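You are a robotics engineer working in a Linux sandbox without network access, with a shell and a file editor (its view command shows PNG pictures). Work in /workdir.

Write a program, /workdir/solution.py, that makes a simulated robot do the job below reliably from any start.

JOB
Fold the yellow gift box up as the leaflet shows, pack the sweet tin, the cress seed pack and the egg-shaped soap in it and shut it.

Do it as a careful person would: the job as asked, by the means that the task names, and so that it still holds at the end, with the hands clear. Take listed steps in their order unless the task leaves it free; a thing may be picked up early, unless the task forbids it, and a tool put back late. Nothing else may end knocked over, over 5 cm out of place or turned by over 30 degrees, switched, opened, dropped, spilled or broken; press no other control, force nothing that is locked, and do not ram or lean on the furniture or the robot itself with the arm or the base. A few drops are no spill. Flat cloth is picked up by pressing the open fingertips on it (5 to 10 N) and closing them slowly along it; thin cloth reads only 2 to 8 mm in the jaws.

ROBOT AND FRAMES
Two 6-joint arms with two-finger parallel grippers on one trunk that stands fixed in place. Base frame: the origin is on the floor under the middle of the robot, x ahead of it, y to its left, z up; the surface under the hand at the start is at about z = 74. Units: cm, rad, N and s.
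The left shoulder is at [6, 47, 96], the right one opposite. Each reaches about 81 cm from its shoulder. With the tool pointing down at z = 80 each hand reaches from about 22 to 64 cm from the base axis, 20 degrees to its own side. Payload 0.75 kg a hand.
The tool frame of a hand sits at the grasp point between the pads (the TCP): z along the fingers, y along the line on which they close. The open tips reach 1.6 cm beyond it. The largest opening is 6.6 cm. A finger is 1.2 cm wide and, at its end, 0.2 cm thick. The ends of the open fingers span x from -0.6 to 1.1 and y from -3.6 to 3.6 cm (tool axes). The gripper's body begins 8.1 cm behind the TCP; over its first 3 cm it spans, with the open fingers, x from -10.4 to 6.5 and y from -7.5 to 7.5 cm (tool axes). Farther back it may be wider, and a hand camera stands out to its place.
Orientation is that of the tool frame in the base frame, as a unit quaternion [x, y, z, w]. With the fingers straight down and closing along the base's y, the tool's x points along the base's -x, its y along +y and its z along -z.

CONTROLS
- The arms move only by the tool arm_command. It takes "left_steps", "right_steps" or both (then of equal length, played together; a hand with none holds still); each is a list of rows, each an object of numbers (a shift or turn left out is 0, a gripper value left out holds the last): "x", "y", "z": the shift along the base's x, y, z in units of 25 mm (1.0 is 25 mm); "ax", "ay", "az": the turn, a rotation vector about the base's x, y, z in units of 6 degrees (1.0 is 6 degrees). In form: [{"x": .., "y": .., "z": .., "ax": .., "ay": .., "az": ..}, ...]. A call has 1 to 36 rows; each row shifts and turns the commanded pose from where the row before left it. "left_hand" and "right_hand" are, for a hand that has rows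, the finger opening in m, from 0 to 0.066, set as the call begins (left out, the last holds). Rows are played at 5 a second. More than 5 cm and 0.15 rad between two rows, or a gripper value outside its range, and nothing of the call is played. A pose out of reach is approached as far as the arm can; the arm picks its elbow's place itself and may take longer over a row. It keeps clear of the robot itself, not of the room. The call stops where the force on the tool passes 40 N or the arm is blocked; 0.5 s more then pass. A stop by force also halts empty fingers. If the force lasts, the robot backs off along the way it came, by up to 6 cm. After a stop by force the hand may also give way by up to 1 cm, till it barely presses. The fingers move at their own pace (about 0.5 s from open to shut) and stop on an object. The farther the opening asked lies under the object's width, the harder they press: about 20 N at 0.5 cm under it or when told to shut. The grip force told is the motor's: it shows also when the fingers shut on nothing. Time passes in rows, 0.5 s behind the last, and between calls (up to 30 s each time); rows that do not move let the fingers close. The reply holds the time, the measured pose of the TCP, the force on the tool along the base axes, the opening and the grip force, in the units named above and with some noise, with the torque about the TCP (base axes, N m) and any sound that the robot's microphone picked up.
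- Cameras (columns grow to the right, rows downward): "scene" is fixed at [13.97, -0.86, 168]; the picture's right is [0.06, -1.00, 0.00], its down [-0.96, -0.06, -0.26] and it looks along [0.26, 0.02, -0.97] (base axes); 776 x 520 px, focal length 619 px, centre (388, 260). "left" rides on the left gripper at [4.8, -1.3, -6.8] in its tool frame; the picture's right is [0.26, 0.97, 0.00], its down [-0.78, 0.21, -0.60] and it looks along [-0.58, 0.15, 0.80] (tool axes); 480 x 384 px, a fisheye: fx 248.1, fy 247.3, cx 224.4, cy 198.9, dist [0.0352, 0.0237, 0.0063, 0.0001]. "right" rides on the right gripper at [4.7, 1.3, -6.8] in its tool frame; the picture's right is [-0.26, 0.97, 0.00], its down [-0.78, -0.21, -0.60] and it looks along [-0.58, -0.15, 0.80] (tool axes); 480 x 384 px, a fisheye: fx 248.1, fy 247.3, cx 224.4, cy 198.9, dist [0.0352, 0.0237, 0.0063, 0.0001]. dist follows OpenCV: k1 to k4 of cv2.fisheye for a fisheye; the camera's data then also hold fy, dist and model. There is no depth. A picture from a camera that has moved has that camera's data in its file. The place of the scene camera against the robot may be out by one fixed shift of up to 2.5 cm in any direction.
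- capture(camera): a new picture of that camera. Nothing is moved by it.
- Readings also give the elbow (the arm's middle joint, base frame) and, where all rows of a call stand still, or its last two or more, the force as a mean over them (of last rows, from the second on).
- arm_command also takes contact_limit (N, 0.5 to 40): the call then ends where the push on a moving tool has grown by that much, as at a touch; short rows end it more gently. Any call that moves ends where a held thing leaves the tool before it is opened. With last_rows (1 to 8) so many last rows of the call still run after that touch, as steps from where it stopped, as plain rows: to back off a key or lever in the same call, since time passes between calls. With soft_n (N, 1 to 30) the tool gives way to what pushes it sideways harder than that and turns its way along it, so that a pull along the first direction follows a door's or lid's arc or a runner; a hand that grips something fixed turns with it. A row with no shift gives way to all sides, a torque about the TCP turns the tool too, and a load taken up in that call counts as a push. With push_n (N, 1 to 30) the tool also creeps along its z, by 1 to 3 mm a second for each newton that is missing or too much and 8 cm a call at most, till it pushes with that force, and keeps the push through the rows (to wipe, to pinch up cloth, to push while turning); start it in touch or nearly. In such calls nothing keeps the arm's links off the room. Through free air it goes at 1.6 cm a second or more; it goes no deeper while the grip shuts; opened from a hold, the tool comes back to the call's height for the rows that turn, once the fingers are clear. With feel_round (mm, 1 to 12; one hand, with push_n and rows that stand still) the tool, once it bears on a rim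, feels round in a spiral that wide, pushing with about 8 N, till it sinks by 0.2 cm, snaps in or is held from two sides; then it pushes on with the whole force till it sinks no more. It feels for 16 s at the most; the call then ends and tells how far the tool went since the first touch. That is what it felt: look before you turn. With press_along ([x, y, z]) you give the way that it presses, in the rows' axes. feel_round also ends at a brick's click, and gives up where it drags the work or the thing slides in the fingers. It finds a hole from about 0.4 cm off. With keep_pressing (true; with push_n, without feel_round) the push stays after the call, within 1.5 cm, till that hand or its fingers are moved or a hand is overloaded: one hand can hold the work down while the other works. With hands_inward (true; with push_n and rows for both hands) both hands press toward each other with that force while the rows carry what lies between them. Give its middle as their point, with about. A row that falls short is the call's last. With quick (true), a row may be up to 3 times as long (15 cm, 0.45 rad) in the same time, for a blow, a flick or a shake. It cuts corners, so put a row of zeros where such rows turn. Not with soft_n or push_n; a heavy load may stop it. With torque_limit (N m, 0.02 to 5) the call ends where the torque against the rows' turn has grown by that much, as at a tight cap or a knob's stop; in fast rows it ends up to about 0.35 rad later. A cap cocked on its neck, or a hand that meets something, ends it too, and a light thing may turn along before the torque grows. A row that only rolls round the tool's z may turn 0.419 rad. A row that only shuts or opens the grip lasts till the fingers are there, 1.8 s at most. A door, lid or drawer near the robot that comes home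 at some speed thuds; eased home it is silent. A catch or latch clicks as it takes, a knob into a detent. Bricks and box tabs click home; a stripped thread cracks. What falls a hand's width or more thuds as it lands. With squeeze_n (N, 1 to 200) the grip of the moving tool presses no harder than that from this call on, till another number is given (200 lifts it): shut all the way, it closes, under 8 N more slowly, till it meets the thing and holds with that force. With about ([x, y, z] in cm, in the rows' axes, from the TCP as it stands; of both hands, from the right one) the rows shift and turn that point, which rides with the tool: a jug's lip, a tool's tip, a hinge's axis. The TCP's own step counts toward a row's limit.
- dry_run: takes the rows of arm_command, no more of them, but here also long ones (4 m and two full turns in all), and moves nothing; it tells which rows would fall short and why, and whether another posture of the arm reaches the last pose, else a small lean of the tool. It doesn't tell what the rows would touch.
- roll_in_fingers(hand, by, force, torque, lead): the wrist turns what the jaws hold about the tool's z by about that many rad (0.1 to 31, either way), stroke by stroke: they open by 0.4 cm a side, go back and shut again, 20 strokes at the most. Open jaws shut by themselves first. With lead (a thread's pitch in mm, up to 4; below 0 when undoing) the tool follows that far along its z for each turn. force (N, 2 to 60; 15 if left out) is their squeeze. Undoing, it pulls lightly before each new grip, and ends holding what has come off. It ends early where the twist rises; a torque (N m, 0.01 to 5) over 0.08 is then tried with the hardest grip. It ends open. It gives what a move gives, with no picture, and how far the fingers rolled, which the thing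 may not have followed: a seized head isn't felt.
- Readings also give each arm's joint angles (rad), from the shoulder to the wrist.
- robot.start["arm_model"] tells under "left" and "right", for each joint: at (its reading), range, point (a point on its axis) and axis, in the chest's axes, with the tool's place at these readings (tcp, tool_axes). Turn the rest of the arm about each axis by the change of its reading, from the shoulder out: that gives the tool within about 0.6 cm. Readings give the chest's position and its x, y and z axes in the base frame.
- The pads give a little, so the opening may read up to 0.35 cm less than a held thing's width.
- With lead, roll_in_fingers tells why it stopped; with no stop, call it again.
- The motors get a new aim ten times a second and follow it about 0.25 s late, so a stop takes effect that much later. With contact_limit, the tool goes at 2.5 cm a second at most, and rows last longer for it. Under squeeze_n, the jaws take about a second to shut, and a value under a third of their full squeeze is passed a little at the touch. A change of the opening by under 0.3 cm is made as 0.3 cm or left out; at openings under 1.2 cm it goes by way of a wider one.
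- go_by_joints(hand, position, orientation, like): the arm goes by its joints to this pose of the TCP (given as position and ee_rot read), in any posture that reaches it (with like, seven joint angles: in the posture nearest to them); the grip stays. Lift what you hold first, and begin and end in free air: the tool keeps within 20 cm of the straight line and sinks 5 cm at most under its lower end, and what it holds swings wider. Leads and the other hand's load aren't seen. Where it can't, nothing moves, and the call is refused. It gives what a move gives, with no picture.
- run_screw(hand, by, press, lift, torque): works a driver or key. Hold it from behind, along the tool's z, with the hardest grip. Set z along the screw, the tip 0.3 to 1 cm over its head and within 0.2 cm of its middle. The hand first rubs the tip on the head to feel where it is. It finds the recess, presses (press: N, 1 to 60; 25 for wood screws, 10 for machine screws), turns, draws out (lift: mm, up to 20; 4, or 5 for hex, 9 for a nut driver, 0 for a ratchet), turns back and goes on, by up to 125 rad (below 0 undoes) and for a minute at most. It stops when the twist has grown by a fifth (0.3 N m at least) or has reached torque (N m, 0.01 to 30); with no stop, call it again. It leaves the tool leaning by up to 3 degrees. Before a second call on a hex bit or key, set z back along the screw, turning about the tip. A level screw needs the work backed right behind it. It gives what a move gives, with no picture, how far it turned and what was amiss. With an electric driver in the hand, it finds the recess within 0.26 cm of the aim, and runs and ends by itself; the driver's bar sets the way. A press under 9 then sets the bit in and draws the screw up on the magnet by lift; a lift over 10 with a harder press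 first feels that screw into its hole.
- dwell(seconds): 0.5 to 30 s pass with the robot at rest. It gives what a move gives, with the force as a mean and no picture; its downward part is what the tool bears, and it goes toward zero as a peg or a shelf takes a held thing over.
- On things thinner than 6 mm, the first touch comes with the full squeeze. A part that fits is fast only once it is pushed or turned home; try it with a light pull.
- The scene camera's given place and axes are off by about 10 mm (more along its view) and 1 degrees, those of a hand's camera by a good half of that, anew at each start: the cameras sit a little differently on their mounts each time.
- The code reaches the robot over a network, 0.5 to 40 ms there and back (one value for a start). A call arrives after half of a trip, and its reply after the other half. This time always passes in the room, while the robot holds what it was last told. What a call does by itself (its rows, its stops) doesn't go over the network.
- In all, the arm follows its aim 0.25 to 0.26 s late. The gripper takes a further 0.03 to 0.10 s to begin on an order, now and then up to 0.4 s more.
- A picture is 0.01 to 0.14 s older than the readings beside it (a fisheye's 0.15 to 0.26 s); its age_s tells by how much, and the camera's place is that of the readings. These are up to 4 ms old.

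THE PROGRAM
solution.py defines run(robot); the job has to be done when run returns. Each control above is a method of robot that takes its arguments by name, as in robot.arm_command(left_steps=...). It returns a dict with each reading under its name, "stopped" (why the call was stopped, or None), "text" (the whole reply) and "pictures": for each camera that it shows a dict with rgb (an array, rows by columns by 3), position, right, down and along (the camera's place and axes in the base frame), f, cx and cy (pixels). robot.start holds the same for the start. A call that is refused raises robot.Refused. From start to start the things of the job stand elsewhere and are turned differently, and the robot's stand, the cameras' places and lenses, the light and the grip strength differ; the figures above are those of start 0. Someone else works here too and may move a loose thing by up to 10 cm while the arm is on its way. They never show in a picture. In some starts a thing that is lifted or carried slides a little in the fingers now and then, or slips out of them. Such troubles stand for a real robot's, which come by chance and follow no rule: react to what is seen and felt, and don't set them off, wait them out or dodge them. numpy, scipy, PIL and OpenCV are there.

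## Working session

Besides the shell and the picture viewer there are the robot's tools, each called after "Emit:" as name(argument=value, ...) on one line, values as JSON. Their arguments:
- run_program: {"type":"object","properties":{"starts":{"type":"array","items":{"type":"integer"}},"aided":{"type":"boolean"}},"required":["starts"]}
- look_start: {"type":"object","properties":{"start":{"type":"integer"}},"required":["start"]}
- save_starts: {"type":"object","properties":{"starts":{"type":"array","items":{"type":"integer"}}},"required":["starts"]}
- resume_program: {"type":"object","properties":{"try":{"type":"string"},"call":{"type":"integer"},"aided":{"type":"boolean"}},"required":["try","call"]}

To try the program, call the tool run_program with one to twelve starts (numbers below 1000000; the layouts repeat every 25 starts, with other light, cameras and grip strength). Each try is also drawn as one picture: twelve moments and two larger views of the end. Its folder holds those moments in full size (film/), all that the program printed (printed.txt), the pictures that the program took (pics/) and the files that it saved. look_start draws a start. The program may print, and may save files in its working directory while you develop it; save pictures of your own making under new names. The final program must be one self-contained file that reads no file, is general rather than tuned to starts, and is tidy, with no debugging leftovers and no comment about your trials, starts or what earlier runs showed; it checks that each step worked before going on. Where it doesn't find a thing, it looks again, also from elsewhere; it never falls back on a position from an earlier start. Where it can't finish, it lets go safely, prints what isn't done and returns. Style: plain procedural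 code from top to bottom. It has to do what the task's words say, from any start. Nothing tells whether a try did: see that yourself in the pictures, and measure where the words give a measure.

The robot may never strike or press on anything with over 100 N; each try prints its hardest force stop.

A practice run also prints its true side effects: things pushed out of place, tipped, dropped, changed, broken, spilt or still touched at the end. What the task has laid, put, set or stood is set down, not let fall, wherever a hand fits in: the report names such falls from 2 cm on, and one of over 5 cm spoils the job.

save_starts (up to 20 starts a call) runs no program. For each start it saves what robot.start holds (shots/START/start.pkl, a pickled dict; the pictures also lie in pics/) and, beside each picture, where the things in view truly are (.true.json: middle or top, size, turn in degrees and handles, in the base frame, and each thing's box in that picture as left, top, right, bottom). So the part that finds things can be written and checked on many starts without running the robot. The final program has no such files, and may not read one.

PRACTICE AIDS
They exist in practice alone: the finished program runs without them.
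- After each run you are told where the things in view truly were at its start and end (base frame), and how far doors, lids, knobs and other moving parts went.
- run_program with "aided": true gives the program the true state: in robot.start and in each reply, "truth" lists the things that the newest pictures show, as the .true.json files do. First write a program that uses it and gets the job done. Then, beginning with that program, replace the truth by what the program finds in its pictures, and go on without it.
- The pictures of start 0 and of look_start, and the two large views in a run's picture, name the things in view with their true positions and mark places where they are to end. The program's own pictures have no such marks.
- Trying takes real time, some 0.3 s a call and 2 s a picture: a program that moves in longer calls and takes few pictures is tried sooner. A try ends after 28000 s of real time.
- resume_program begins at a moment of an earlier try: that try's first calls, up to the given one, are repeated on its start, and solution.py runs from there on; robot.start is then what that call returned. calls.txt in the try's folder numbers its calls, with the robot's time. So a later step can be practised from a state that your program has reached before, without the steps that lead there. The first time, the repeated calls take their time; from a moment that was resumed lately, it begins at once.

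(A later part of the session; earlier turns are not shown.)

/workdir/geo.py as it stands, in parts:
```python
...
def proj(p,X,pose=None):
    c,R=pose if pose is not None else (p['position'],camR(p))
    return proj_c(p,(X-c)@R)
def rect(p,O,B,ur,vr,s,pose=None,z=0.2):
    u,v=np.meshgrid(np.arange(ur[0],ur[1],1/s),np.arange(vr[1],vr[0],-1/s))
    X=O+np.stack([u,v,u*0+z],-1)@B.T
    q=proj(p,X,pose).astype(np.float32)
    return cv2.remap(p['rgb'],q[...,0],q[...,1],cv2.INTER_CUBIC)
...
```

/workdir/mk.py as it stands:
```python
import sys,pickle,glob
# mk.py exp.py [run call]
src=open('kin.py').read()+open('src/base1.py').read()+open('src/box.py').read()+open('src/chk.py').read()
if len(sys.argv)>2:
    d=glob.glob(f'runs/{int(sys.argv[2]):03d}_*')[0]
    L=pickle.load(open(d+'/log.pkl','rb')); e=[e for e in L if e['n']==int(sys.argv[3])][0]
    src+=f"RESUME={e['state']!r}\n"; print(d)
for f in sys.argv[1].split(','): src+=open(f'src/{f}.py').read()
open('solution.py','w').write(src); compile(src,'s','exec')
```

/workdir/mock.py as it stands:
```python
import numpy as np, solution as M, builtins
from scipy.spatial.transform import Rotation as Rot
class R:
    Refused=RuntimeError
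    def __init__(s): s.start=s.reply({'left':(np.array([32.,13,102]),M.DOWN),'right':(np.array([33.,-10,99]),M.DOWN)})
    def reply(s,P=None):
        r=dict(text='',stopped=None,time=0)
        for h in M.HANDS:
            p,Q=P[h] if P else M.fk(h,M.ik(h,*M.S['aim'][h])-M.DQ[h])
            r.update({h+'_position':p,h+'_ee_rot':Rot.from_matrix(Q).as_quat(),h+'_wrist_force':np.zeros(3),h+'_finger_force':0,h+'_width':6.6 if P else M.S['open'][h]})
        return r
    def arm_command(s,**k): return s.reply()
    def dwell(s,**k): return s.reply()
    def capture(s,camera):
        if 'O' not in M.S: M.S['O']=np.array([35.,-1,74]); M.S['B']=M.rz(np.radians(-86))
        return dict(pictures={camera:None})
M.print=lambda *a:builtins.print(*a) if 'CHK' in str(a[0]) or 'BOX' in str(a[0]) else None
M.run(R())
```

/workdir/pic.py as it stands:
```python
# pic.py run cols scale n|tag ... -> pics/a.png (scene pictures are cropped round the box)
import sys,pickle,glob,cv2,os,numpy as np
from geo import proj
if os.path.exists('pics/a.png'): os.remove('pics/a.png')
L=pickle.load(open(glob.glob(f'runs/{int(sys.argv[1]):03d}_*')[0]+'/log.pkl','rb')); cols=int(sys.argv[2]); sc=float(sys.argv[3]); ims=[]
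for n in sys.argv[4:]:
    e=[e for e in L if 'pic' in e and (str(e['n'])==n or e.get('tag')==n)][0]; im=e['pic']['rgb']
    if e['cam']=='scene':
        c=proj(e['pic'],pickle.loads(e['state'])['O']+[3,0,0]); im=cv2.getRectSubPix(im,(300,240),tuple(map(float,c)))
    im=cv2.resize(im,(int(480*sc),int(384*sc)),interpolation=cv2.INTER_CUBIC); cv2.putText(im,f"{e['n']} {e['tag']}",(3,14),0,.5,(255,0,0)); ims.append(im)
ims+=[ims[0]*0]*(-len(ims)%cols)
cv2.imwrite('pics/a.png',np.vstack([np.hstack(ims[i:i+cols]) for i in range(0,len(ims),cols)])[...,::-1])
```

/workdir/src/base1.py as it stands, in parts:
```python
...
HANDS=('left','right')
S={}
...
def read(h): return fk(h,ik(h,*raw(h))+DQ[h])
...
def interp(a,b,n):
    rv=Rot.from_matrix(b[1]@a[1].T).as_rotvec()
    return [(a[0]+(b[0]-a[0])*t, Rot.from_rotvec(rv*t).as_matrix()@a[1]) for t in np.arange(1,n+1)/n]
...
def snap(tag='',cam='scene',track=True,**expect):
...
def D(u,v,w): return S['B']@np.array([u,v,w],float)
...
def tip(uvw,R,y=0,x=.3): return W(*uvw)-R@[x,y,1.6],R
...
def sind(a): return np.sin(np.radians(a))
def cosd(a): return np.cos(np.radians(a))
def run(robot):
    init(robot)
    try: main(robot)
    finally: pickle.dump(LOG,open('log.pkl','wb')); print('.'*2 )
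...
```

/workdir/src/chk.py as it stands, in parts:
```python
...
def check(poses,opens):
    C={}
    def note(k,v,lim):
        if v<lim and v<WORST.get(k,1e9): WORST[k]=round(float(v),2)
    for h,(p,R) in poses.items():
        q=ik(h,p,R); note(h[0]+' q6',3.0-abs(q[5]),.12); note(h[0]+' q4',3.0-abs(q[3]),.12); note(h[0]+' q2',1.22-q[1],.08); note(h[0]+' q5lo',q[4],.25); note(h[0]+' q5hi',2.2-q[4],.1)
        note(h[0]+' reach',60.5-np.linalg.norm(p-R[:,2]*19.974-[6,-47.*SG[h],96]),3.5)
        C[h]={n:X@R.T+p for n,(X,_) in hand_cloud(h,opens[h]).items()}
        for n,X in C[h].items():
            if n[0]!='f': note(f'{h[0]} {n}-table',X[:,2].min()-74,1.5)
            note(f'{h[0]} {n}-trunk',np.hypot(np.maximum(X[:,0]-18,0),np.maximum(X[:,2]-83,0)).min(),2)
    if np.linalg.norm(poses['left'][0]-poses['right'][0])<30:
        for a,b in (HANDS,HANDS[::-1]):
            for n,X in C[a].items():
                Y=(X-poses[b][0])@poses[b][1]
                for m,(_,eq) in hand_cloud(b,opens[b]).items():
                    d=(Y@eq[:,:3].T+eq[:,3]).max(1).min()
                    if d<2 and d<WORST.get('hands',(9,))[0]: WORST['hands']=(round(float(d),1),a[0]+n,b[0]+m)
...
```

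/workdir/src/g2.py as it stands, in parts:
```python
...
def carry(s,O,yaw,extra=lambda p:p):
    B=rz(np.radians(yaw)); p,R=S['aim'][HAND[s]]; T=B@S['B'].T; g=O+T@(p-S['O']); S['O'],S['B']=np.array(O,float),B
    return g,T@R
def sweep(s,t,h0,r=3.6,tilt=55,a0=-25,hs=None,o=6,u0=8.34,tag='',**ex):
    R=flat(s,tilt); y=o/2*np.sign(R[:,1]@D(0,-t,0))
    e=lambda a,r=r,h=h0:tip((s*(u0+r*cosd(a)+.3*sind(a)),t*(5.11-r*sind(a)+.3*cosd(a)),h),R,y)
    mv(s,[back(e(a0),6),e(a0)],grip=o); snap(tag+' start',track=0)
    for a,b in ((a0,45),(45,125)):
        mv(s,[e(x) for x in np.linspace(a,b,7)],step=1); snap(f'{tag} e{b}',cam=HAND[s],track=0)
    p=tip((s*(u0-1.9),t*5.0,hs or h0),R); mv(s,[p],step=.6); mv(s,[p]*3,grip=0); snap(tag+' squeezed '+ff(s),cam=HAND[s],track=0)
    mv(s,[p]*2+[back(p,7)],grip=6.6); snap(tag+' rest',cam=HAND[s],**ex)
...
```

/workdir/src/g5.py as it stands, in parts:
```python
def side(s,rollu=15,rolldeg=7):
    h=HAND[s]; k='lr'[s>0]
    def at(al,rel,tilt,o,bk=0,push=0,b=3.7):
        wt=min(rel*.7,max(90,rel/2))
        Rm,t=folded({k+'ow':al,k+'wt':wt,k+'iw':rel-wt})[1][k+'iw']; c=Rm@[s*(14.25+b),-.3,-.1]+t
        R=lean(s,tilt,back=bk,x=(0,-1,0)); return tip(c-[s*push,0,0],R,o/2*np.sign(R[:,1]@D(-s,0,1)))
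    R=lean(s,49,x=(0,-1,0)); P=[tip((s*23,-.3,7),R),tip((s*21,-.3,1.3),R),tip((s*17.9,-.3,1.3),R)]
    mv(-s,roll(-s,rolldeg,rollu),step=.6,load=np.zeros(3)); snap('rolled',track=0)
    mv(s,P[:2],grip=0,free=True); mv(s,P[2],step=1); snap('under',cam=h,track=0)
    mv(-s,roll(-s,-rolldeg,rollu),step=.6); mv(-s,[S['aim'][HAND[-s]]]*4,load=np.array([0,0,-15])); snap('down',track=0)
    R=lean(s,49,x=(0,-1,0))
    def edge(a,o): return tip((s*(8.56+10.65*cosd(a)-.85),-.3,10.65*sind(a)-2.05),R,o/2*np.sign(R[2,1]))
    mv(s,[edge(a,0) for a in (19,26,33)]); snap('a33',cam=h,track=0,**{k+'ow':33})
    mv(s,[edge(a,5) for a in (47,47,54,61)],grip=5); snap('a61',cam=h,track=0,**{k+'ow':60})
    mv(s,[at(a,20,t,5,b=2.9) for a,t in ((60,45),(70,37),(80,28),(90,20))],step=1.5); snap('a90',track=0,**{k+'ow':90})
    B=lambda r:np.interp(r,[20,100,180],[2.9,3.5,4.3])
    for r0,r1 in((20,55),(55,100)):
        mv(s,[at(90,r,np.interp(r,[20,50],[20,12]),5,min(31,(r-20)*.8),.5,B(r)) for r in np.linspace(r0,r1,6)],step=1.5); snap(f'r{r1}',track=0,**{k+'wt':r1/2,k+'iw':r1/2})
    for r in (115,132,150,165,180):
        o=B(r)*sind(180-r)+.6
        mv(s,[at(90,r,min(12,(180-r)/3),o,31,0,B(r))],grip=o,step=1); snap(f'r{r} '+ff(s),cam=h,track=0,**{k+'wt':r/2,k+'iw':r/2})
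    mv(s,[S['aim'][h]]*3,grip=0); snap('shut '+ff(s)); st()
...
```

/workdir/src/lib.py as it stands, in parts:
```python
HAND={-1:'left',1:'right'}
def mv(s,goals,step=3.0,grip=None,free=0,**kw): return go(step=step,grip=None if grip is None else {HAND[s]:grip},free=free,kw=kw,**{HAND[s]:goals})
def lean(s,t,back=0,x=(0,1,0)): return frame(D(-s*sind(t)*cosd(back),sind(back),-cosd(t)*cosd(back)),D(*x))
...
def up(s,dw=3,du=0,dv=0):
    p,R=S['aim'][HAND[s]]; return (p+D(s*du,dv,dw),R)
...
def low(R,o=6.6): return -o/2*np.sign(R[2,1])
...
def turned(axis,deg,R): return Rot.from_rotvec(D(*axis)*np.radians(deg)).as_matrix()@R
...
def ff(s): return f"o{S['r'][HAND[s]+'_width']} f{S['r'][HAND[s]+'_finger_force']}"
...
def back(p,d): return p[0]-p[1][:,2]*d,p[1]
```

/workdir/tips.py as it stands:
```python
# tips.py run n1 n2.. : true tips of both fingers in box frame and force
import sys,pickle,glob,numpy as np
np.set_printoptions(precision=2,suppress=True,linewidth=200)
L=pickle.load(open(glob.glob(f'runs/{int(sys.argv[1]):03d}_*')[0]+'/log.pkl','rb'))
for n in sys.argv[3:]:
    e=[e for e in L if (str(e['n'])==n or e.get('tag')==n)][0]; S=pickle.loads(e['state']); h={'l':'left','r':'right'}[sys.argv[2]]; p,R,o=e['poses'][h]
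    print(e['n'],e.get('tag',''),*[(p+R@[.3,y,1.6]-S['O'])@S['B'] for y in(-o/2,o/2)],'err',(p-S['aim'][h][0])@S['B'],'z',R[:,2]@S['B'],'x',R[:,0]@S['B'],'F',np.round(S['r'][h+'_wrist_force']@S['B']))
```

Emit:
resume_program(try="024_start17", call=67, aided=true)

```text
start 17: the program ran to its end; ended at 151 s after 59 calls; force stops 0; side effects: gift box is still touched; gift box back is still touched; picture: runs/030_start17/film.png
truly, at the start (base frame, cm): yellow gift box middle [36.4, -0.5, 74.1], turned -85.0 degrees; sweet tin middle [39.4, 26.7, 74.9], turned -29.0 degrees; yellow gift box inside top [36.8, -0.5, 74.2], turned -85.0 degrees; cress seed pack middle [31.3, 20.9, 74.9], turned 175.0 degrees; egg-shaped soap middle [64.7, -22.3, 74.9], turned 48.0 degrees; yellow gift box left inner wall middle [34.9, 16.2, 74.1], turned to -0.0 degrees (shut 90.0, open 0.0); yellow gift box left wall top middle [35.1, 13.5, 74.1], turned to -0.0 degrees (shut 90.0, open 0.0); yellow gift box left outer wall middle [35.4, 10.7, 74.1], turned to -0.0 degrees (shut 90.0, open 0.0); yellow gift box left front ear middle [27.9, 9.3, 74.1], turned to -0.0 degrees (shut 90.0, open 0.0); yellow gift box left back ear middle [42.9, 10.7, 74.1], turned to 0.0 degrees (shut 90.0, open 0.0); yellow gift box right front ear middle [29.8, -11.7, 74.1], turned to -0.0 degrees (shut 90.0, open 0.0); yellow gift box front wall middle [28.7, -1.2, 74.1], turned to 0.0 degrees (shut 90.0, open 0.0); yellow gift box right outer wall middle [37.4, -11.6, 74.1], turned to -0.0 degrees (shut 90.0, open 0.0); yellow gift box right wall top middle [37.6, -14.5, 74.1], turned to -0.0 degrees (shut 90.0, open 0.0); yellow gift box right inner wall middle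 [37.9, -17.2, 74.1], turned to -0.0 degrees (shut 90.0, open 0.0); yellow gift box left lid wing middle [50.9, 10.5, 74.1], turned to 0.0 degrees (shut 90.0, open 0.0)
truly, at the end (base frame, cm): yellow gift box middle [38.1, 0.4, 74.1], turned -85.0 degrees; sweet tin middle [39.4, 26.7, 74.9], turned -29.0 degrees; yellow gift box inside top [38.5, 0.5, 74.2], turned -85.0 degrees; cress seed pack middle [30.9, 21.6, 74.9], turned -177.0 degrees; egg-shaped soap middle [64.7, -22.3, 74.9], turned 48.0 degrees; yellow gift box right outer wall middle [39.0, -10.7, 74.1], turned to 0.1 degrees (shut 90.0, open 0.0); yellow gift box left back ear middle [42.3, 11.4, 76.5], turned to -1.2 degrees (shut 90.0, open 0.0); yellow gift box right front ear middle [33.2, -10.6, 76.4], turned to 0.3 degrees (shut 90.0, open 0.0); yellow gift box right back ear middle [41.6, -7.5, 76.5], turned to 94.5 degrees (shut 90.0, open 0.0); yellow gift box right wall top middle [39.2, -13.5, 74.3], turned to 40.8 degrees (shut 90.0, open 0.0); yellow gift box right inner wall middle [39.4, -15.5, 76.2], turned to 3.8 degrees (shut 90.0, open 0.0); yellow gift box left lid wing middle [42.3, 10.5, 84.4], turned to -0.6 degrees (shut 90.0, open 0.0); yellow gift box left outer wall middle [37.2, 11.6, 74.1], turned to 0.8 degrees (shut 90.0, open 0.0); yellow gift box back wall middle [43.1, 0.8, 76.7], turned to 90.8 degrees (shut 90.0, open 0.0); yellow gift box left wall top middle [36.9, 14.4, 74.2], turned to 1.1 degrees (shut 90.0, open 0.0); yellow gift box lid middle [43.0, 0.8, 84.3], turned to -0.1 degrees (shut 90.0, open 0.0)
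truly, parts that move: yellow gift box left inner wall turns from 90 (shut) to 0 (open) degrees: -0 at the start, -0 to 1.3 on the way, 1.2 at the end; yellow gift box left wall top turns from 90 (shut) to 0 (open) degrees: -0 at the start, -0 to 1.3 on the way, 1.1 at the end; yellow gift box left outer wall turns from 90 (shut) to 0 (open) degrees: -0 at the start, -0.4 to 2.2 on the way, 0.8 at the end; yellow gift box left front ear turns from 90 (shut) to 0 (open) degrees: -0 at the start, -35 to 1.4 on the way, -16.5 at the end; yellow gift box left back ear turns from 90 (shut) to 0 (open) degrees: 0 at the start, -1.5 to 0.9 on the way, -1.2 at the end; yellow gift box right front ear turns from 90 (shut) to 0 (open) degrees: -0 at the start, -35.2 to 26.8 on the way, 0.3 at the end; yellow gift box front wall turns from 90 (shut) to 0 (open) degrees: 0 at the start, 0 to 156.2 on the way, 78.9 at the end; yellow gift box right outer wall turns from 90 (shut) to 0 (open) degrees: -0 at the start, -2.1 to 3.1 on the way, 0.1 at the end
70 b90 (39.3, 1.0, 74.2, -77.0, 1) F=96
72 b120 (39.5, 1.0, 74.2, -76.0, 1) F=121 rfe=1
74 b147 (39.5, 1.0, 74.2, -76.0, 1) F=141 lfe=-1 low=-0 rfe=-2 row=0
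76 pressed (39.5, 1.0, 74.2, -76.0, 1) F=156 lfe=-35 rfe=-35
76  | l [-6.7   5.29  3.08] F[-1  0 -3] w0.08 | r [ 1.92 -1.67  1.55] F[-7  5 17] w0.0
79 rest (39.3, 1.0, 74.2, -77.0, 1) F=89 lfe=-16 rfe=-16
81 rfe start (39.2, 1.0, 74.2, -77.0, 1) rwt=1
83 rfe e45 (40.6, 1.3, 74.2, -73.0, 1) B=90 rfe=18
85 rfe e125 (42.2, 2.2, 74.2, -69.0, 1) B=92 F=95 lbe=-2 llw=-1 rfe=27
88 rfe squeezed o0.0 f26.1 (39.7, 1.1, 74.2, -76.0, 1) B=90 F=105 rfe=14 row=-2
90 rfe rest (39.5, 1.0, 74.3, -77.0, 1) rfe=5 riw=1
91 F (39.5, 1.0, 74.3, -77.0, 1) 
93 turned (37.5, -0.3, 74.6, -85.0, 3) B=88 low=2 rfe=6
95 rolled (37.6, 0.1, 75.2, -85.0, 8) B=83 rfe=3
98 under (37.4, 0.4, 75.2, -86.0, 7) rfe=6
101 down (37.9, 0.5, 74.1, -86.0, 0) B=91 low=1 riw=6 row=2 rwt=6
103 a33 (38.0, 0.5, 74.1, -86.0, 0) riw=15 row=3 rwt=23
105 a61 (38.0, 0.4, 74.1, -86.0, 0) riw=5 row=2 rwt=31
107 a90 (38.0, 0.4, 74.1, -85.0, 0) riw=15 row=3 rwt=78
109 r55 (38.0, 0.4, 74.1, -85.0, 0) riw=4 row=1 rwt=41
111 r100 (38.0, 0.4, 74.1, -85.0, 0) riw=4 rwt=41
113 r115 o3.89 f0.0 (38.0, 0.4, 74.1, -85.0, 0) riw=4 rwt=41
115 r132 o3.49 f0.1 (38.0, 0.4, 74.1, -85.0, 0) F=79 riw=4 rwt=41
117 r150 o2.58 f0.5 (38.0, 0.4, 74.1, -85.0, 0) rfe=4 riw=4 rwt=41
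119 r165 o1.68 f0.1 (38.0, 0.4, 74.1, -85.0, 0) rfe=2 riw=4 row=0 rwt=41
121 r180 o0.57 f0.1 (38.0, 0.4, 74.1, -85.0, 0) rfe=0 riw=4 rwt=41
123 shut o0.0 f25.3 (38.0, 0.4, 74.1, -85.0, 0) 
123  | l [-6.5   5.1   2.94] F[-3  0  8] w0.08 | r [ 9.19 -1.15  0.45] F[ 5 -3  5] w0.0
125 open (38.1, 0.4, 74.1, -85.0, 0) 
126 end (38.1, 0.4, 74.1, -85.0, 0) 
..
```

```bash
cd /workdir
cat > src/g7.py <<'E'
def sweepf(s,r=3.3,o=5.5):
    k='lr'[s>0]+'fe'
    def e(a):
        R=lean(s,0,back=np.interp(a,[30,110],[26,0]),x=(s,0,0)); y=o/2*np.sign(R[:,1]@D(0,1,0))
        return tip((s*(8.34+r*cosd(a)+.5*sind(a)),-5.11+r*sind(a)-.3*cosd(a),np.interp(a,[0,50],[1,1.7])),R,y)
    p=e(-40); mv(s,[(p[0]+[0,0,6],p[1]),p],grip=o); snap('start',track=0)
    for a,b in ((-40,45),(45,125)):
        mv(s,[e(x) for x in np.linspace(a,b,7)],step=1); snap(f'e{b}',cam=HAND[s],track=0)
    p=tip((s*5.9,-5.11,1.7),lean(s,0,x=(s,0,0))); mv(s,[p],step=.6); mv(s,[p]*3,grip=0); snap('squeezed '+ff(s),cam=HAND[s],track=0)
    mv(s,[p]*2+[back(p,6)],grip=6.6); snap('rest',cam=HAND[s],**{k:90})
def main(robot):
    sweepf(1)
    mv(-1,carry(-1,[38,0,74],-85),step=1,load=np.zeros(3)); snap('turned')
    side(1)
    p=S['aim']['right']; mv(1,[p]*3,grip=3); snap('open',cam='right'); snap('end')
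E
python3 mk.py lib,g2,g3,g4,g5,g7 30 79 && python3 mock.py | grep -v "{'l cube-table': 1.4.}"
```

```text
runs/030_start17
   CHK 80 {'r rail-trunk': 1.73}
   CHK 82 {'r rail-trunk': 1.73}
   BOX turned ['rrail-tuck:0.3']
   BOX rolled ['rrail-lid:0.5', 'rrail-tuck:0.6', 'rrail-rlw:0.2']
```

```bash
cd /workdir && sed -i 's/mv(s,\[p\]\*2+\[back(p,6)\],grip=6.6); snap(.rest.,cam/mv(s,[p]*2+[back(p,6),(p[0]+D(s*12,0,7),p[1])],grip=6.6); snap("rest",cam/' src/g7.py && python3 mk.py lib,g2,g3,g4,g5,g7 30 79 && python3 mock.py | grep -v "{'l cube-table': 1.4.}"
```

```text
runs/030_start17
   CHK 80 {'r rail-trunk': 1.73}
   CHK 82 {'r rail-trunk': 1.73}
```

Emit:
resume_program(try="030_start17", call=79, aided=true)

```text
start 17: the program ran to its end; ended at 153 s after 46 calls; force stops 3, the hardest at 55 N; side effects: gift box back is still touched; gift box right inner is still touched; picture: runs/031_start17/film.png
truly, at the start (base frame, cm): yellow gift box middle [36.4, -0.5, 74.1], turned -85.0 degrees; sweet tin middle [39.4, 26.7, 74.9], turned -29.0 degrees; yellow gift box inside top [36.8, -0.5, 74.2], turned -85.0 degrees; cress seed pack middle [31.3, 20.9, 74.9], turned 175.0 degrees; egg-shaped soap middle [64.7, -22.3, 74.9], turned 48.0 degrees; yellow gift box left inner wall middle [34.9, 16.2, 74.1], turned to -0.0 degrees (shut 90.0, open 0.0); yellow gift box left wall top middle [35.1, 13.5, 74.1], turned to -0.0 degrees (shut 90.0, open 0.0); yellow gift box left outer wall middle [35.4, 10.7, 74.1], turned to -0.0 degrees (shut 90.0, open 0.0); yellow gift box left front ear middle [27.9, 9.3, 74.1], turned to -0.0 degrees (shut 90.0, open 0.0); yellow gift box left back ear middle [42.9, 10.7, 74.1], turned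 to 0.0 degrees (shut 90.0, open 0.0); yellow gift box right front ear middle [29.8, -11.7, 74.1], turned to -0.0 degrees (shut 90.0, open 0.0); yellow gift box front wall middle [28.7, -1.2, 74.1], turned to 0.0 degrees (shut 90.0, open 0.0); yellow gift box right outer wall middle [37.4, -11.6, 74.1], turned to -0.0 degrees (shut 90.0, open 0.0); yellow gift box right wall top middle [37.6, -14.5, 74.1], turned to -0.0 degrees (shut 90.0, open 0.0); yellow gift box right inner wall middle [37.9, -17.2, 74.1], turned to -0.0 degrees (shut 90.0, open 0.0); yellow gift box left lid wing middle [50.9, 10.5, 74.1], turned to 0.0 degrees (shut 90.0, open 0.0)
truly, at the end (base frame, cm): yellow gift box middle [37.9, 0.1, 74.1], turned -85.0 degrees; sweet tin middle [39.4, 26.7, 74.9], turned -29.0 degrees; yellow gift box inside top [38.3, 0.1, 74.2], turned -85.0 degrees; cress seed pack middle [30.9, 21.6, 74.9], turned -177.0 degrees; egg-shaped soap middle [64.7, -22.3, 74.9], turned 48.0 degrees; yellow gift box right inner wall middle [38.6, -7.0, 77.0], turned to 67.0 degrees (shut 90.0, open 0.0); yellow gift box right outer wall middle [38.7, -8.5, 76.7], turned to 88.7 degrees (shut 90.0, open 0.0); yellow gift box right wall top middle [38.7, -8.3, 79.3], turned to 89.1 degrees (shut 90.0, open 0.0); yellow gift box left back ear middle [42.0, 11.1, 76.5], turned to 0.8 degrees (shut 90.0, open 0.0); yellow gift box right back ear middle [41.6, -8.0, 76.5], turned to 89.4 degrees (shut 90.0, open 0.0); yellow gift box right front ear middle [32.7, -10.9, 76.4], turned to -17.0 degrees (shut 90.0, open 0.0); yellow gift box left lid wing middle [42.1, 10.2, 84.4], turned to 0.2 degrees (shut 90.0, open 0.0); yellow gift box left outer wall middle [36.9, 11.3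, 74.1], turned to 0.9 degrees (shut 90.0, open 0.0); yellow gift box back wall middle [43.0, 0.6, 76.7], turned to 90.5 degrees (shut 90.0, open 0.0); yellow gift box left wall top middle [36.7, 14.1, 74.2], turned to 1.3 degrees (shut 90.0, open 0.0); yellow gift box front wall middle [32.3, -0.4, 76.6], turned to 78.1 degrees (shut 90.0, open 0.0)
truly, parts that move: yellow gift box left inner wall turns from 90 (shut) to 0 (open) degrees: -0 at the start, -0 to 2.3 on the way, 1.3 at the end; yellow gift box left wall top turns from 90 (shut) to 0 (open) degrees: -0 at the start, -0 to 3.1 on the way, 1.3 at the end; yellow gift box left outer wall turns from 90 (shut) to 0 (open) degrees: -0 at the start, -0.4 to 2.2 on the way, 0.9 at the end; yellow gift box left front ear turns from 90 (shut) to 0 (open) degrees: -0 at the start, -35 to 1.4 on the way, -16.5 at the end; yellow gift box left back ear turns from 90 (shut) to 0 (open) degrees: 0 at the start, 0 to 0.9 on the way, 0.8 at the end; yellow gift box right front ear turns from 90 (shut) to 0 (open) degrees: -0 at the start, -35.2 to 4.3 on the way, -17 at the end; yellow gift box front wall turns from 90 (shut) to 0 (open) degrees: 0 at the start, 0 to 156.2 on the way, 78.1 at the end; yellow gift box right outer wall turns from 90 (shut) to 0 (open) degrees: -0 at the start, -0 to 90.6 on the way, 88.7 at the end
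  >> 80 ['stopped in row 5 (right hand): the force on the tool passed its limit at 47 N (the readings are from after the stop); the commanded pose is now the measured one']
81 start (39.2, 1.0, 74.2, -77.0, 1) rwt=1
  >> 82 ['stopped in row 3 (right hand): the force on the tool passed its limit at 55 N (the readings are from after the stop); the commanded pose is now the measured one']
83 e45 (39.2, 1.0, 74.2, -77.0, 1) 
  >> 84 ['stopped in row 4 (right hand): the force on the tool passed its limit at 44 N (the readings are from after the stop); the commanded pose is now the measured one']
85 e125 (39.2, 1.0, 74.2, -77.0, 1) 
88 squeezed o0.0 f22.9 (39.7, 1.2, 74.2, -76.0, 1) F=99 rfe=-12
90 rest (39.7, 1.2, 74.2, -77.0, 1) rfe=-12
92 turned (37.8, -0.1, 74.4, -85.0, 2) B=88 low=1
94 rolled (37.5, 0.0, 76.0, -85.0, 8) B=87 liw=2 low=2 lwt=3
97 under (37.5, 0.0, 76.1, -85.0, 8) 
100 down (37.8, 0.1, 74.1, -85.0, 0) B=90 liw=1 low=1 lwt=1 riw=6 row=10 rwt=7
102 a33 (37.9, 0.0, 74.1, -85.0, 0) riw=11 row=19 rwt=12
104 a61 (37.9, 0.0, 74.1, -85.0, 0) rfe=-14 riw=8 row=50 rwt=11
106 a90 (37.9, 0.0, 74.1, -85.0, 0) rfe=-17 riw=6 row=91 rwt=9
108 r55 (37.9, 0.0, 74.1, -85.0, 0) riw=12 rwt=47
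110 r100 (37.9, 0.0, 74.1, -85.0, 0) riw=10 rwt=90
112 r115 o3.91 f1.1 (37.9, 0.0, 74.1, -85.0, 0) riw=13 row=89 rwt=101
114 r132 o3.42 f0.1 (37.9, 0.0, 74.1, -85.0, 0) F=78 riw=30 row=91 rwt=104
116 r150 o2.69 f0.1 (37.9, 0.0, 74.1, -85.0, 0) rbe=94 riw=50 rwt=103
118 r165 o1.83 f4.8 (37.9, 0.1, 74.1, -85.0, 0) rbe=92 riw=59 rwt=102
120 r180 o1.64 f25.6 (37.9, 0.1, 74.1, -85.0, 0) rbe=89 riw=65 row=89 rwt=99
122 shut o1.62 f26.0 (37.9, 0.1, 74.1, -85.0, 0) riw=65
122  | l [-6.56  5.1   2.93] F[-2  0  6] w0.08 | r [ 7.79 -0.61  1.72] F[ 7 -5  9] w1.62
124 open (37.9, 0.1, 74.1, -85.0, 0) riw=67 rwt=89
125 end (37.9, 0.1, 74.1, -85.0, 0) 
..
```

```bash
cd /workdir && python3 pic.py 29 2 1.3 110 114 116 124; cp pics/a.png pics/b.png; python3 pic.py 31 2 1.3 114 120; python3 -c "
import cv2,numpy as np
cv2.imwrite('pics/a.png',np.vstack([cv2.imread('pics/b.png')[499:],cv2.imread('pics/a.png')]))"
```

```text
(no output)
```

View /workdir/pics/a.png

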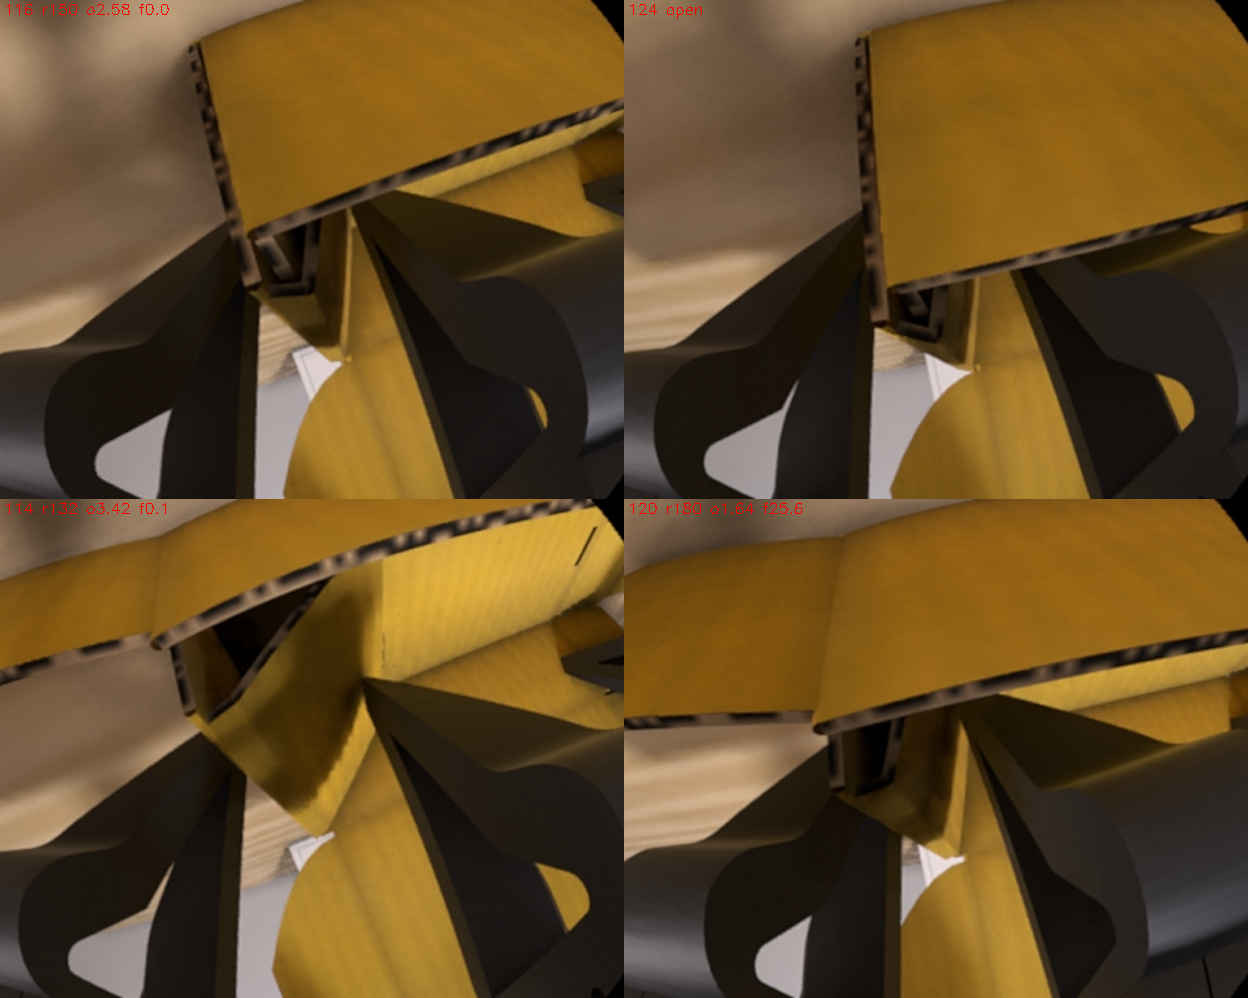

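```bash
cd /workdir && cat > t14.py <<'E'
import pickle
from geo import *
out,am=pickle.load(open('fit.pkl','rb'))
ims=[]
for s in (-1,1):
    c=sorted([(np.linalg.norm(pose[0]-O-B@[s*17,0,0]),i) for i,(e,pose,O,B,good,res,C) in enumerate(out) if good.sum()>90 and np.all(abs(proj(e['pic'],O+np.array([[s*19.3,4,0],[s*19.3,-4,0]])@B.T,pose)-[240,110])<[230,110])])
    for d,i in c[:2]:
        e,pose,O,B,*_=out[i]; print(d); ims.append(rect(e['pic'],O,B,(s*19.27-2,s*19.27+2),(-5.5,5.5),50,pose))
cv2.imwrite('pics/a.png',np.hstack(ims)[...,::-1])
E
python3 t14.py; python3 - <<'E'
import json
T=json.load(open('/workdir/shots/17/pics/000_scene.true.json'))
T=T if isinstance(T,list) else T.get('things',T)
for t in T:
    if any(k in t['name'] for k in ('right','inside')) or t['name'].endswith('box'): print({k:v for k,v in t.items() if k!='box'})
E
```

```text
28.357149937753142
37.19105580463176
11.468886904029606
22.142458547467466
{'name': 'yellow gift box', 'centre': [36.4, -0.5, 74.1], 'size': [17.1, 10.2, 0.2], 'yaw': -85.0, 'tilt': 0, 'foot_top_z': [74.0, 74.2]}
{'name': 'yellow gift box inside', 'top': [36.8, -0.5, 74.2], 'size': [13.2, 7.6], 'yaw': -85.0}
{'name': 'yellow gift box right front ear', 'centre': [29.8, -11.7, 74.1], 'handles': [[30.3, -13.3, 74.1]], 'moves': 'turns', 'axis': [-1.0, -0.09, 0.0], 'pivot': [29.4, -9.5, 74.1], 'now': -0.0, 'shut_open': [90.0, 0.0]}
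{'name': 'yellow gift box right outer wall', 'centre': [37.4, -11.6, 74.1], 'moves': 'turns', 'axis': [-1.0, -0.09, 0.0], 'pivot': [37.1, -9.0, 74.1], 'now': -0.0, 'shut_open': [90.0, 0.0]}
{'name': 'yellow gift box right wall top', 'centre': [37.6, -14.5, 74.1], 'moves': 'turns', 'axis': [-1.0, -0.09, 0.0], 'pivot': [37.6, -14.2, 74.1], 'now': -0.0, 'shut_open': [90.0, 0.0]}
{'name': 'yellow gift box right inner wall', 'centre': [37.9, -17.2, 74.1], 'handles': [[38.0, -19.0, 74.1]], 'moves': 'turns', 'axis': [-1.0, -0.09, 0.0], 'pivot': [37.6, -14.7, 74.1], 'now': -0.0, 'shut_open': [90.0, 0.0]}
```

View /workdir/pics/a.png

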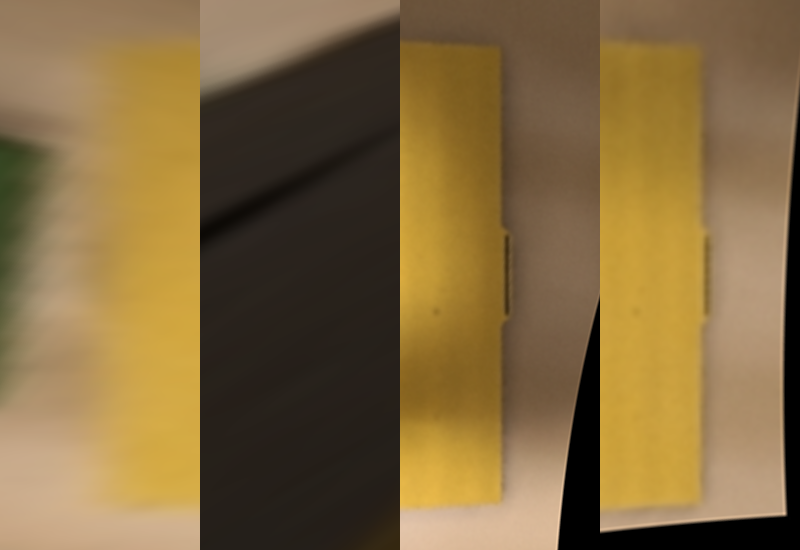

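```bash
cd /workdir
python3 - <<'E'
s=open('src/chk.py').read()
s=s.replace("            note(f'{h[0]} {n}-trunk'","            else: note(f'{h[0]} {n}-table',X[:,2].min()-74,-.1)\n            note(f'{h[0]} {n}-trunk'").replace("-74,1.5)","-74,1.3)")
open('src/chk.py','w').write(s)
s=open('src/g7.py').read()
s=s.replace("R=lean(s,0,back=np.interp(a,[30,110],[26,0]),x=(s,0,0)); y=o/2*np.sign(R[:,1]@D(0,1,0))","R=turned((0,0,1),-s*np.interp(a,[45,115],[0,90]),lean(s,0,back=np.interp(a,[-20,30,60,115],[17,24,24,0]),x=(0,-1,0))); y=o/2*np.sign(R[:,1]@D(-s,1,0))")
s=s.replace("lean(s,0,x=(s,0,0)))","lean(s,0,x=(-s,0,0)))").replace("-.3*cosd(a),","-.6*cosd(a),").replace("e(-40)","e(-33)").replace("(-40,45)","(-33,45)").replace("linspace(a,b,7)","linspace(a,b,10)")
open('src/g7.py','w').write(s)
s=open('src/g5.py').read()
a=s.index("    for r in (115"); b=s.index("def main")
s=s[:a]+'''    for r,t in ((115,8),(132,4),(148,0),(162,0)):
        o=B(r)*sind(180-r)+.6
        mv(s,[at(90,r,t,o,31,0,B(r))],grip=o,step=1); snap(f'r{r} '+ff(s),cam=h,track=0,**{k+'wt':r/2,k+'iw':r/2})
    for t in (0,7,14,7,0,-4):
        mv(s,[tip((s*8.2,-.3,1.7),lean(s,t,back=31,x=(0,-1,0)))]*2,grip=0); snap(f't{t} '+ff(s),cam=h,track=0,**{k+'wt':90,k+'iw':90})
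'''+s[b:]
s=s.replace("[2.9,3.5,4.3]","[2.9,3.8,3.6]")
open('src/g5.py','w').write(s)
E
python3 mk.py lib,g2,g3,g4,g5,g7 30 79 && python3 mock.py
```

```text
runs/030_start17
```

Emit:
resume_program(try="030_start17", call=79, aided=true)

```text
start 17: the program ran to its end; ended at 160 s after 54 calls; force stops 0; side effects: gift box back is still touched; gift box front is still touched; picture: runs/032_start17/film.png
truly, at the start (base frame, cm): yellow gift box middle [36.4, -0.5, 74.1], turned -85.0 degrees; sweet tin middle [39.4, 26.7, 74.9], turned -29.0 degrees; yellow gift box inside top [36.8, -0.5, 74.2], turned -85.0 degrees; cress seed pack middle [31.3, 20.9, 74.9], turned 175.0 degrees; egg-shaped soap middle [64.7, -22.3, 74.9], turned 48.0 degrees; yellow gift box left inner wall middle [34.9, 16.2, 74.1], turned to -0.0 degrees (shut 90.0, open 0.0); yellow gift box left wall top middle [35.1, 13.5, 74.1], turned to -0.0 degrees (shut 90.0, open 0.0); yellow gift box left outer wall middle [35.4, 10.7, 74.1], turned to -0.0 degrees (shut 90.0, open 0.0); yellow gift box left front ear middle [27.9, 9.3, 74.1], turned to -0.0 degrees (shut 90.0, open 0.0); yellow gift box left back ear middle [42.9, 10.7, 74.1], turned to 0.0 degrees (shut 90.0, open 0.0); yellow gift box right front ear middle [29.8, -11.7, 74.1], turned to -0.0 degrees (shut 90.0, open 0.0); yellow gift box front wall middle [28.7, -1.2, 74.1], turned to 0.0 degrees (shut 90.0, open 0.0); yellow gift box right outer wall middle [37.4, -11.6, 74.1], turned to -0.0 degrees (shut 90.0, open 0.0); yellow gift box right wall top middle [37.6, -14.5, 74.1], turned to -0.0 degrees (shut 90.0, open 0.0); yellow gift box right inner wall middle [37.9, -17.2, 74.1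], turned to -0.0 degrees (shut 90.0, open 0.0); yellow gift box left lid wing middle [50.9, 10.5, 74.1], turned to 0.0 degrees (shut 90.0, open 0.0)
truly, at the end (base frame, cm): yellow gift box middle [37.9, 0.2, 74.1], turned -85.0 degrees; sweet tin middle [39.4, 26.7, 74.9], turned -29.0 degrees; yellow gift box inside top [38.3, 0.2, 74.2], turned -85.0 degrees; cress seed pack middle [30.9, 22.1, 74.9], turned -169.0 degrees; egg-shaped soap middle [64.7, -22.3, 74.9], turned 48.0 degrees; yellow gift box left back ear middle [42.1, 11.1, 76.5], turned to 0.8 degrees (shut 90.0, open 0.0); yellow gift box right outer wall middle [38.8, -11.0, 74.1], turned to 0.8 degrees (shut 90.0, open 0.0); yellow gift box right back ear middle [41.4, -7.8, 76.5], turned to 94.6 degrees (shut 90.0, open 0.0); yellow gift box right front ear middle [33.0, -10.8, 76.4], turned to -1.6 degrees (shut 90.0, open 0.0); yellow gift box right wall top middle [39.0, -13.8, 74.4], turned to 45.1 degrees (shut 90.0, open 0.0); yellow gift box left lid wing middle [42.1, 10.2, 84.4], turned to 0.2 degrees (shut 90.0, open 0.0); yellow gift box right inner wall middle [39.2, -15.6, 76.4], turned to 1.7 degrees (shut 90.0, open 0.0); yellow gift box left outer wall middle [37.1, 11.3, 74.1], turned to 0.9 degrees (shut 90.0, open 0.0); yellow gift box back wall middle [43.0, 0.6, 76.7], turned to 90.9 degrees (shut 90.0, open 0.0); yellow gift box left wall top middle [36.8, 14.1, 74.2], turned to 1.2 degrees (shut 90.0, open 0.0); yellow gift box front wall middle [32.2, -0.3, 76.6], turned to 74.1 degrees (shut 90.0, open 0.0)
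truly, parts that move: yellow gift box left inner wall turns from 90 (shut) to 0 (open) degrees: -0 at the start, -0 to 2.7 on the way, 1.3 at the end; yellow gift box left wall top turns from 90 (shut) to 0 (open) degrees: -0 at the start, -0 to 3.8 on the way, 1.2 at the end; yellow gift box left outer wall turns from 90 (shut) to 0 (open) degrees: -0 at the start, -0 to 2.2 on the way, 0.9 at the end; yellow gift box left front ear turns from 90 (shut) to 0 (open) degrees: -0 at the start, -16.5 to -0 on the way, -16.4 at the end; yellow gift box left back ear turns from 90 (shut) to 0 (open) degrees: 0 at the start, 0 to 0.9 on the way, 0.8 at the end; yellow gift box right front ear turns from 90 (shut) to 0 (open) degrees: -0 at the start, -16.5 to 20.4 on the way, -1.6 at the end; yellow gift box front wall turns from 90 (shut) to 0 (open) degrees: 0 at the start, 0 to 109.6 on the way, 74.1 at the end; yellow gift box right outer wall turns from 90 (shut) to 0 (open) degrees: -0 at the start, -10.1 to 2.3 on the way, 0.8 at the end
81 start (39.2, 1.0, 74.2, -77.0, 1) rwt=1
83 e45 (39.6, 1.0, 74.2, -76.0, 1) rfe=20 row=-1
85 e125 (41.5, 2.5, 74.5, -75.0, 2) B=92 low=1 row=-10 rwt=8
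88 squeezed o0.0 f25.5 (39.4, 0.9, 74.4, -77.0, 2) B=90 F=110 rfe=2 row=-1 rwt=0
90 rest (39.3, 1.0, 74.3, -77.0, 1) rfe=2
92 turned (37.7, -0.3, 74.6, -86.0, 3) B=88 low=2
94 rolled (37.7, -0.1, 76.3, -86.0, 9) B=87 liw=3 lwt=4
97 under (37.7, 0.0, 76.3, -85.0, 9) 
100 down (38.0, 0.2, 74.1, -85.0, 0) B=91 liw=1 low=1 lwt=1 riw=8 row=2 rwt=9
102 a33 (38.0, 0.1, 74.1, -85.0, 0) riw=15 row=2 rwt=27
104 a61 (38.0, 0.2, 74.1, -85.0, 0) riw=2 row=1 rwt=36
106 a90 (37.9, 0.2, 74.1, -86.0, 0) riw=12 row=2 rwt=85
108 r55 (37.9, 0.2, 74.1, -86.0, 0) riw=2 row=1 rwt=45
110 r100 (37.9, 0.2, 74.1, -86.0, 0) F=87 riw=2 rwt=45
112 r115 o3.99 f0.0 (38.0, 0.2, 74.1, -85.0, 0) riw=2 rwt=45
114 r132 o3.38 f0.0 (38.0, 0.2, 74.1, -85.0, 0) riw=2 rwt=45
116 r148 o2.56 f0.1 (38.0, 0.2, 74.1, -85.0, 0) riw=2 rwt=45
118 r162 o1.76 f0.1 (38.0, 0.2, 74.1, -85.0, 0) F=86 riw=2 rwt=45
120 t0 o0.0 f26.0 (38.0, 0.2, 74.1, -85.0, 0) F=79 riw=2 rwt=45
122 t7 o0.0 f26.1 (38.0, 0.2, 74.1, -85.0, 0) rfe=-0 riw=2 rwt=45
124 t14 o0.0 f26.3 (38.0, 0.2, 74.1, -85.0, 0) F=75 rfe=-2 riw=2
126 t7 o0.0 f25.9 (38.0, 0.2, 74.1, -85.0, 0) riw=2
128 t0 o0.0 f25.7 (38.0, 0.2, 74.1, -85.0, 0) riw=2
130 t-4 o0.0 f25.2 (38.0, 0.2, 74.1, -85.0, 0) riw=2
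132 open (37.9, 0.2, 74.1, -85.0, 0) F=74
133 end (37.9, 0.2, 74.1, -85.0, 0) 
..
```

```bash
cd /workdir && python3 tips.py 32 r 81 83 85; python3 tips.py 25 r 81 83; python3 pic.py 32 2 1 83 85;  python3 - <<'E'
import pickle
for r,ns in((32,(81,83,85)),(30,(81,83)),(25,(81,83,85))):
  L=pickle.load(open(f'/workdir/runs/0{r}_start17/log.pkl','rb'))
  for e in L:
    if 'truth' in e and e['n'] in ns: print(r,e['n'],[(k[16:],t['now'],t['centre']) for k,t in e['truth'].items() if 'now' in t and ('front' in k or 'right outer' in k)])
E
```

```text
81 start [16.71 -8.07  0.12] [11.23 -8.07  0.05] err [ 0.37 -0.63 -0.91] z [ 0.01  0.28 -0.96] x [ 0.   -0.96 -0.28] F [-0. -1.  8.]
83 e45 [17.05 -4.13  0.48] [11.57 -4.13  0.38] err [ 0.5  -0.88 -1.19] z [ 0.02  0.38 -0.92] x [ 0.01 -0.92 -0.38] F [ 6. -9.  4.]
85 e125 [ 8.91 -7.71  0.86] [ 9.04 -2.36  0.69] err [ 2.05 -0.18 -0.92] z [ 0.04 -0.03 -1.  ] x [-1.    0.02 -0.04] F [ 20. -17.  14.]
81 rfe start [12.4  -5.97  1.24] [ 12.38 -11.98   1.25] err [ 0.16  0.12 -0.16] z [-0.77  0.   -0.64] x [ 0.64 -0.   -0.77] F [ 6. -6.  6.]
83 rfe e45 [11.36 -2.5   1.24] [11.36 -8.51  1.23] err [-0.02 -0.01 -0.16] z [-0.76  0.   -0.64] x [ 0.64  0.   -0.76] F [ 4. -8.  5.]
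32 81 [('right front ear', -16.5, [35.9, -10.5, 76.5]), ('right outer wall', 0.3, [41.7, -10.0, 74.2])]
32 83 [('right front ear', 20.3, [38.2, -10.0, 76.5]), ('right outer wall', -0.8, [42.4, -9.8, 74.2])]
32 85 [('right front ear', 20.4, [41.0, -8.3, 76.6]), ('right outer wall', -10.1, [44.4, -8.2, 74.5]), ('left front ear', -16.5, [34.5, 11.6, 76.5])]
30 81 [('right front ear', -16.5, [35.9, -10.5, 76.5]), ('right outer wall', 0.3, [41.7, -10.0, 74.2]), ('left front ear', -16.5, [31.3, 9.9, 76.5])]
30 83 [('right front ear', 18.3, [39.5, -9.9, 76.5]), ('right outer wall', 0.0, [43.9, -9.4, 74.2])]
25 81 [('right front ear', 8.4, [36.4, -10.2, 76.5]), ('right outer wall', 0.7, [41.6, -9.7, 74.1])]
25 83 [('right front ear', 49.8, [38.1, -9.2, 76.7]), ('right outer wall', 0.7, [42.0, -9.8, 74.1])]
25 85 [('right front ear', 121.7, [37.6, -6.7, 76.8]), ('right outer wall', 0.7, [42.0, -9.8, 74.1]), ('front wall', 81.8, [34.1, -0.1, 76.7])]
```

View /workdir/pics/a.png

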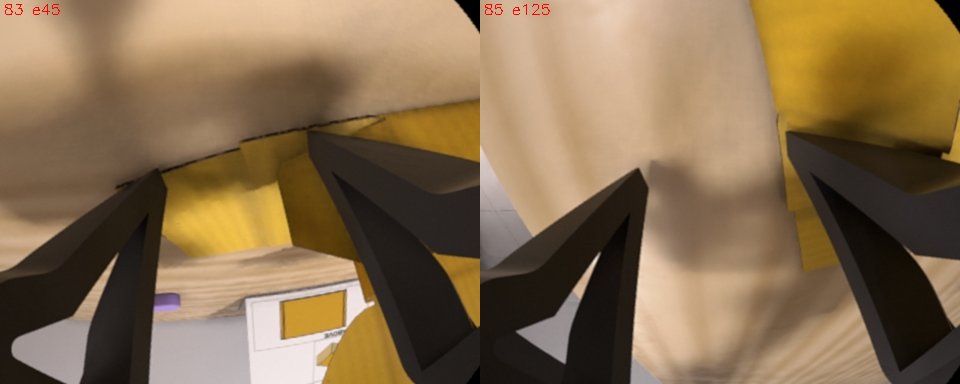

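```bash
cd /workdir
cat >> src/lib.py <<'E'
def unload(s):
    F=S.get('load',{}).get(HAND[s],np.zeros(3))
    if F.any(): mv(s,[S['aim'][HAND[s]]]*int(abs(F).max()/4)+[up(s,.5)],load=np.zeros(3))
MOCK=lambda:type(S['robot']).__name__=='R'
def need(k,lo,hi=999):
    if not MOCK() and not lo<=S['A'][k]<=hi: raise SystemExit(f'need {k}')
_snap=snap
def snap(tag='',*a,**k):
    for h in HANDS:
        e=(read(h)[0]-S['aim'][h][0])@S['B']
        if np.linalg.norm(e)>.6: tag+=f' [{h[0]} err {e.round(1)}]'
    return _snap(tag,*a,**k)
E
sed -i 's/    try: main(robot)/    try: main(robot)\n    except SystemExit as e: print(e)/' src/base1.py
cat > src/g7.py <<'E'
def main(robot):
    mv(1,[S['aim']['right']]*4,load=np.zeros(3))
    sweep(1,-1,1.4,r=4.0,tilt=50,a0=-30,hs=1.8,tag='rfe',rfe=90); need('rfe',80)
    mv(-1,carry(-1,[38,0,74],-85),step=1,load=np.zeros(3)); snap('turned')
    side(1)
    p=S['aim']['right']; mv(1,[p]*3,grip=3); snap('open',cam='right'); snap('end')
E
python3 mk.py lib,g2,g3,g4,g5,g7 30 79 && python3 mock.py
```

```text
runs/030_start17
```

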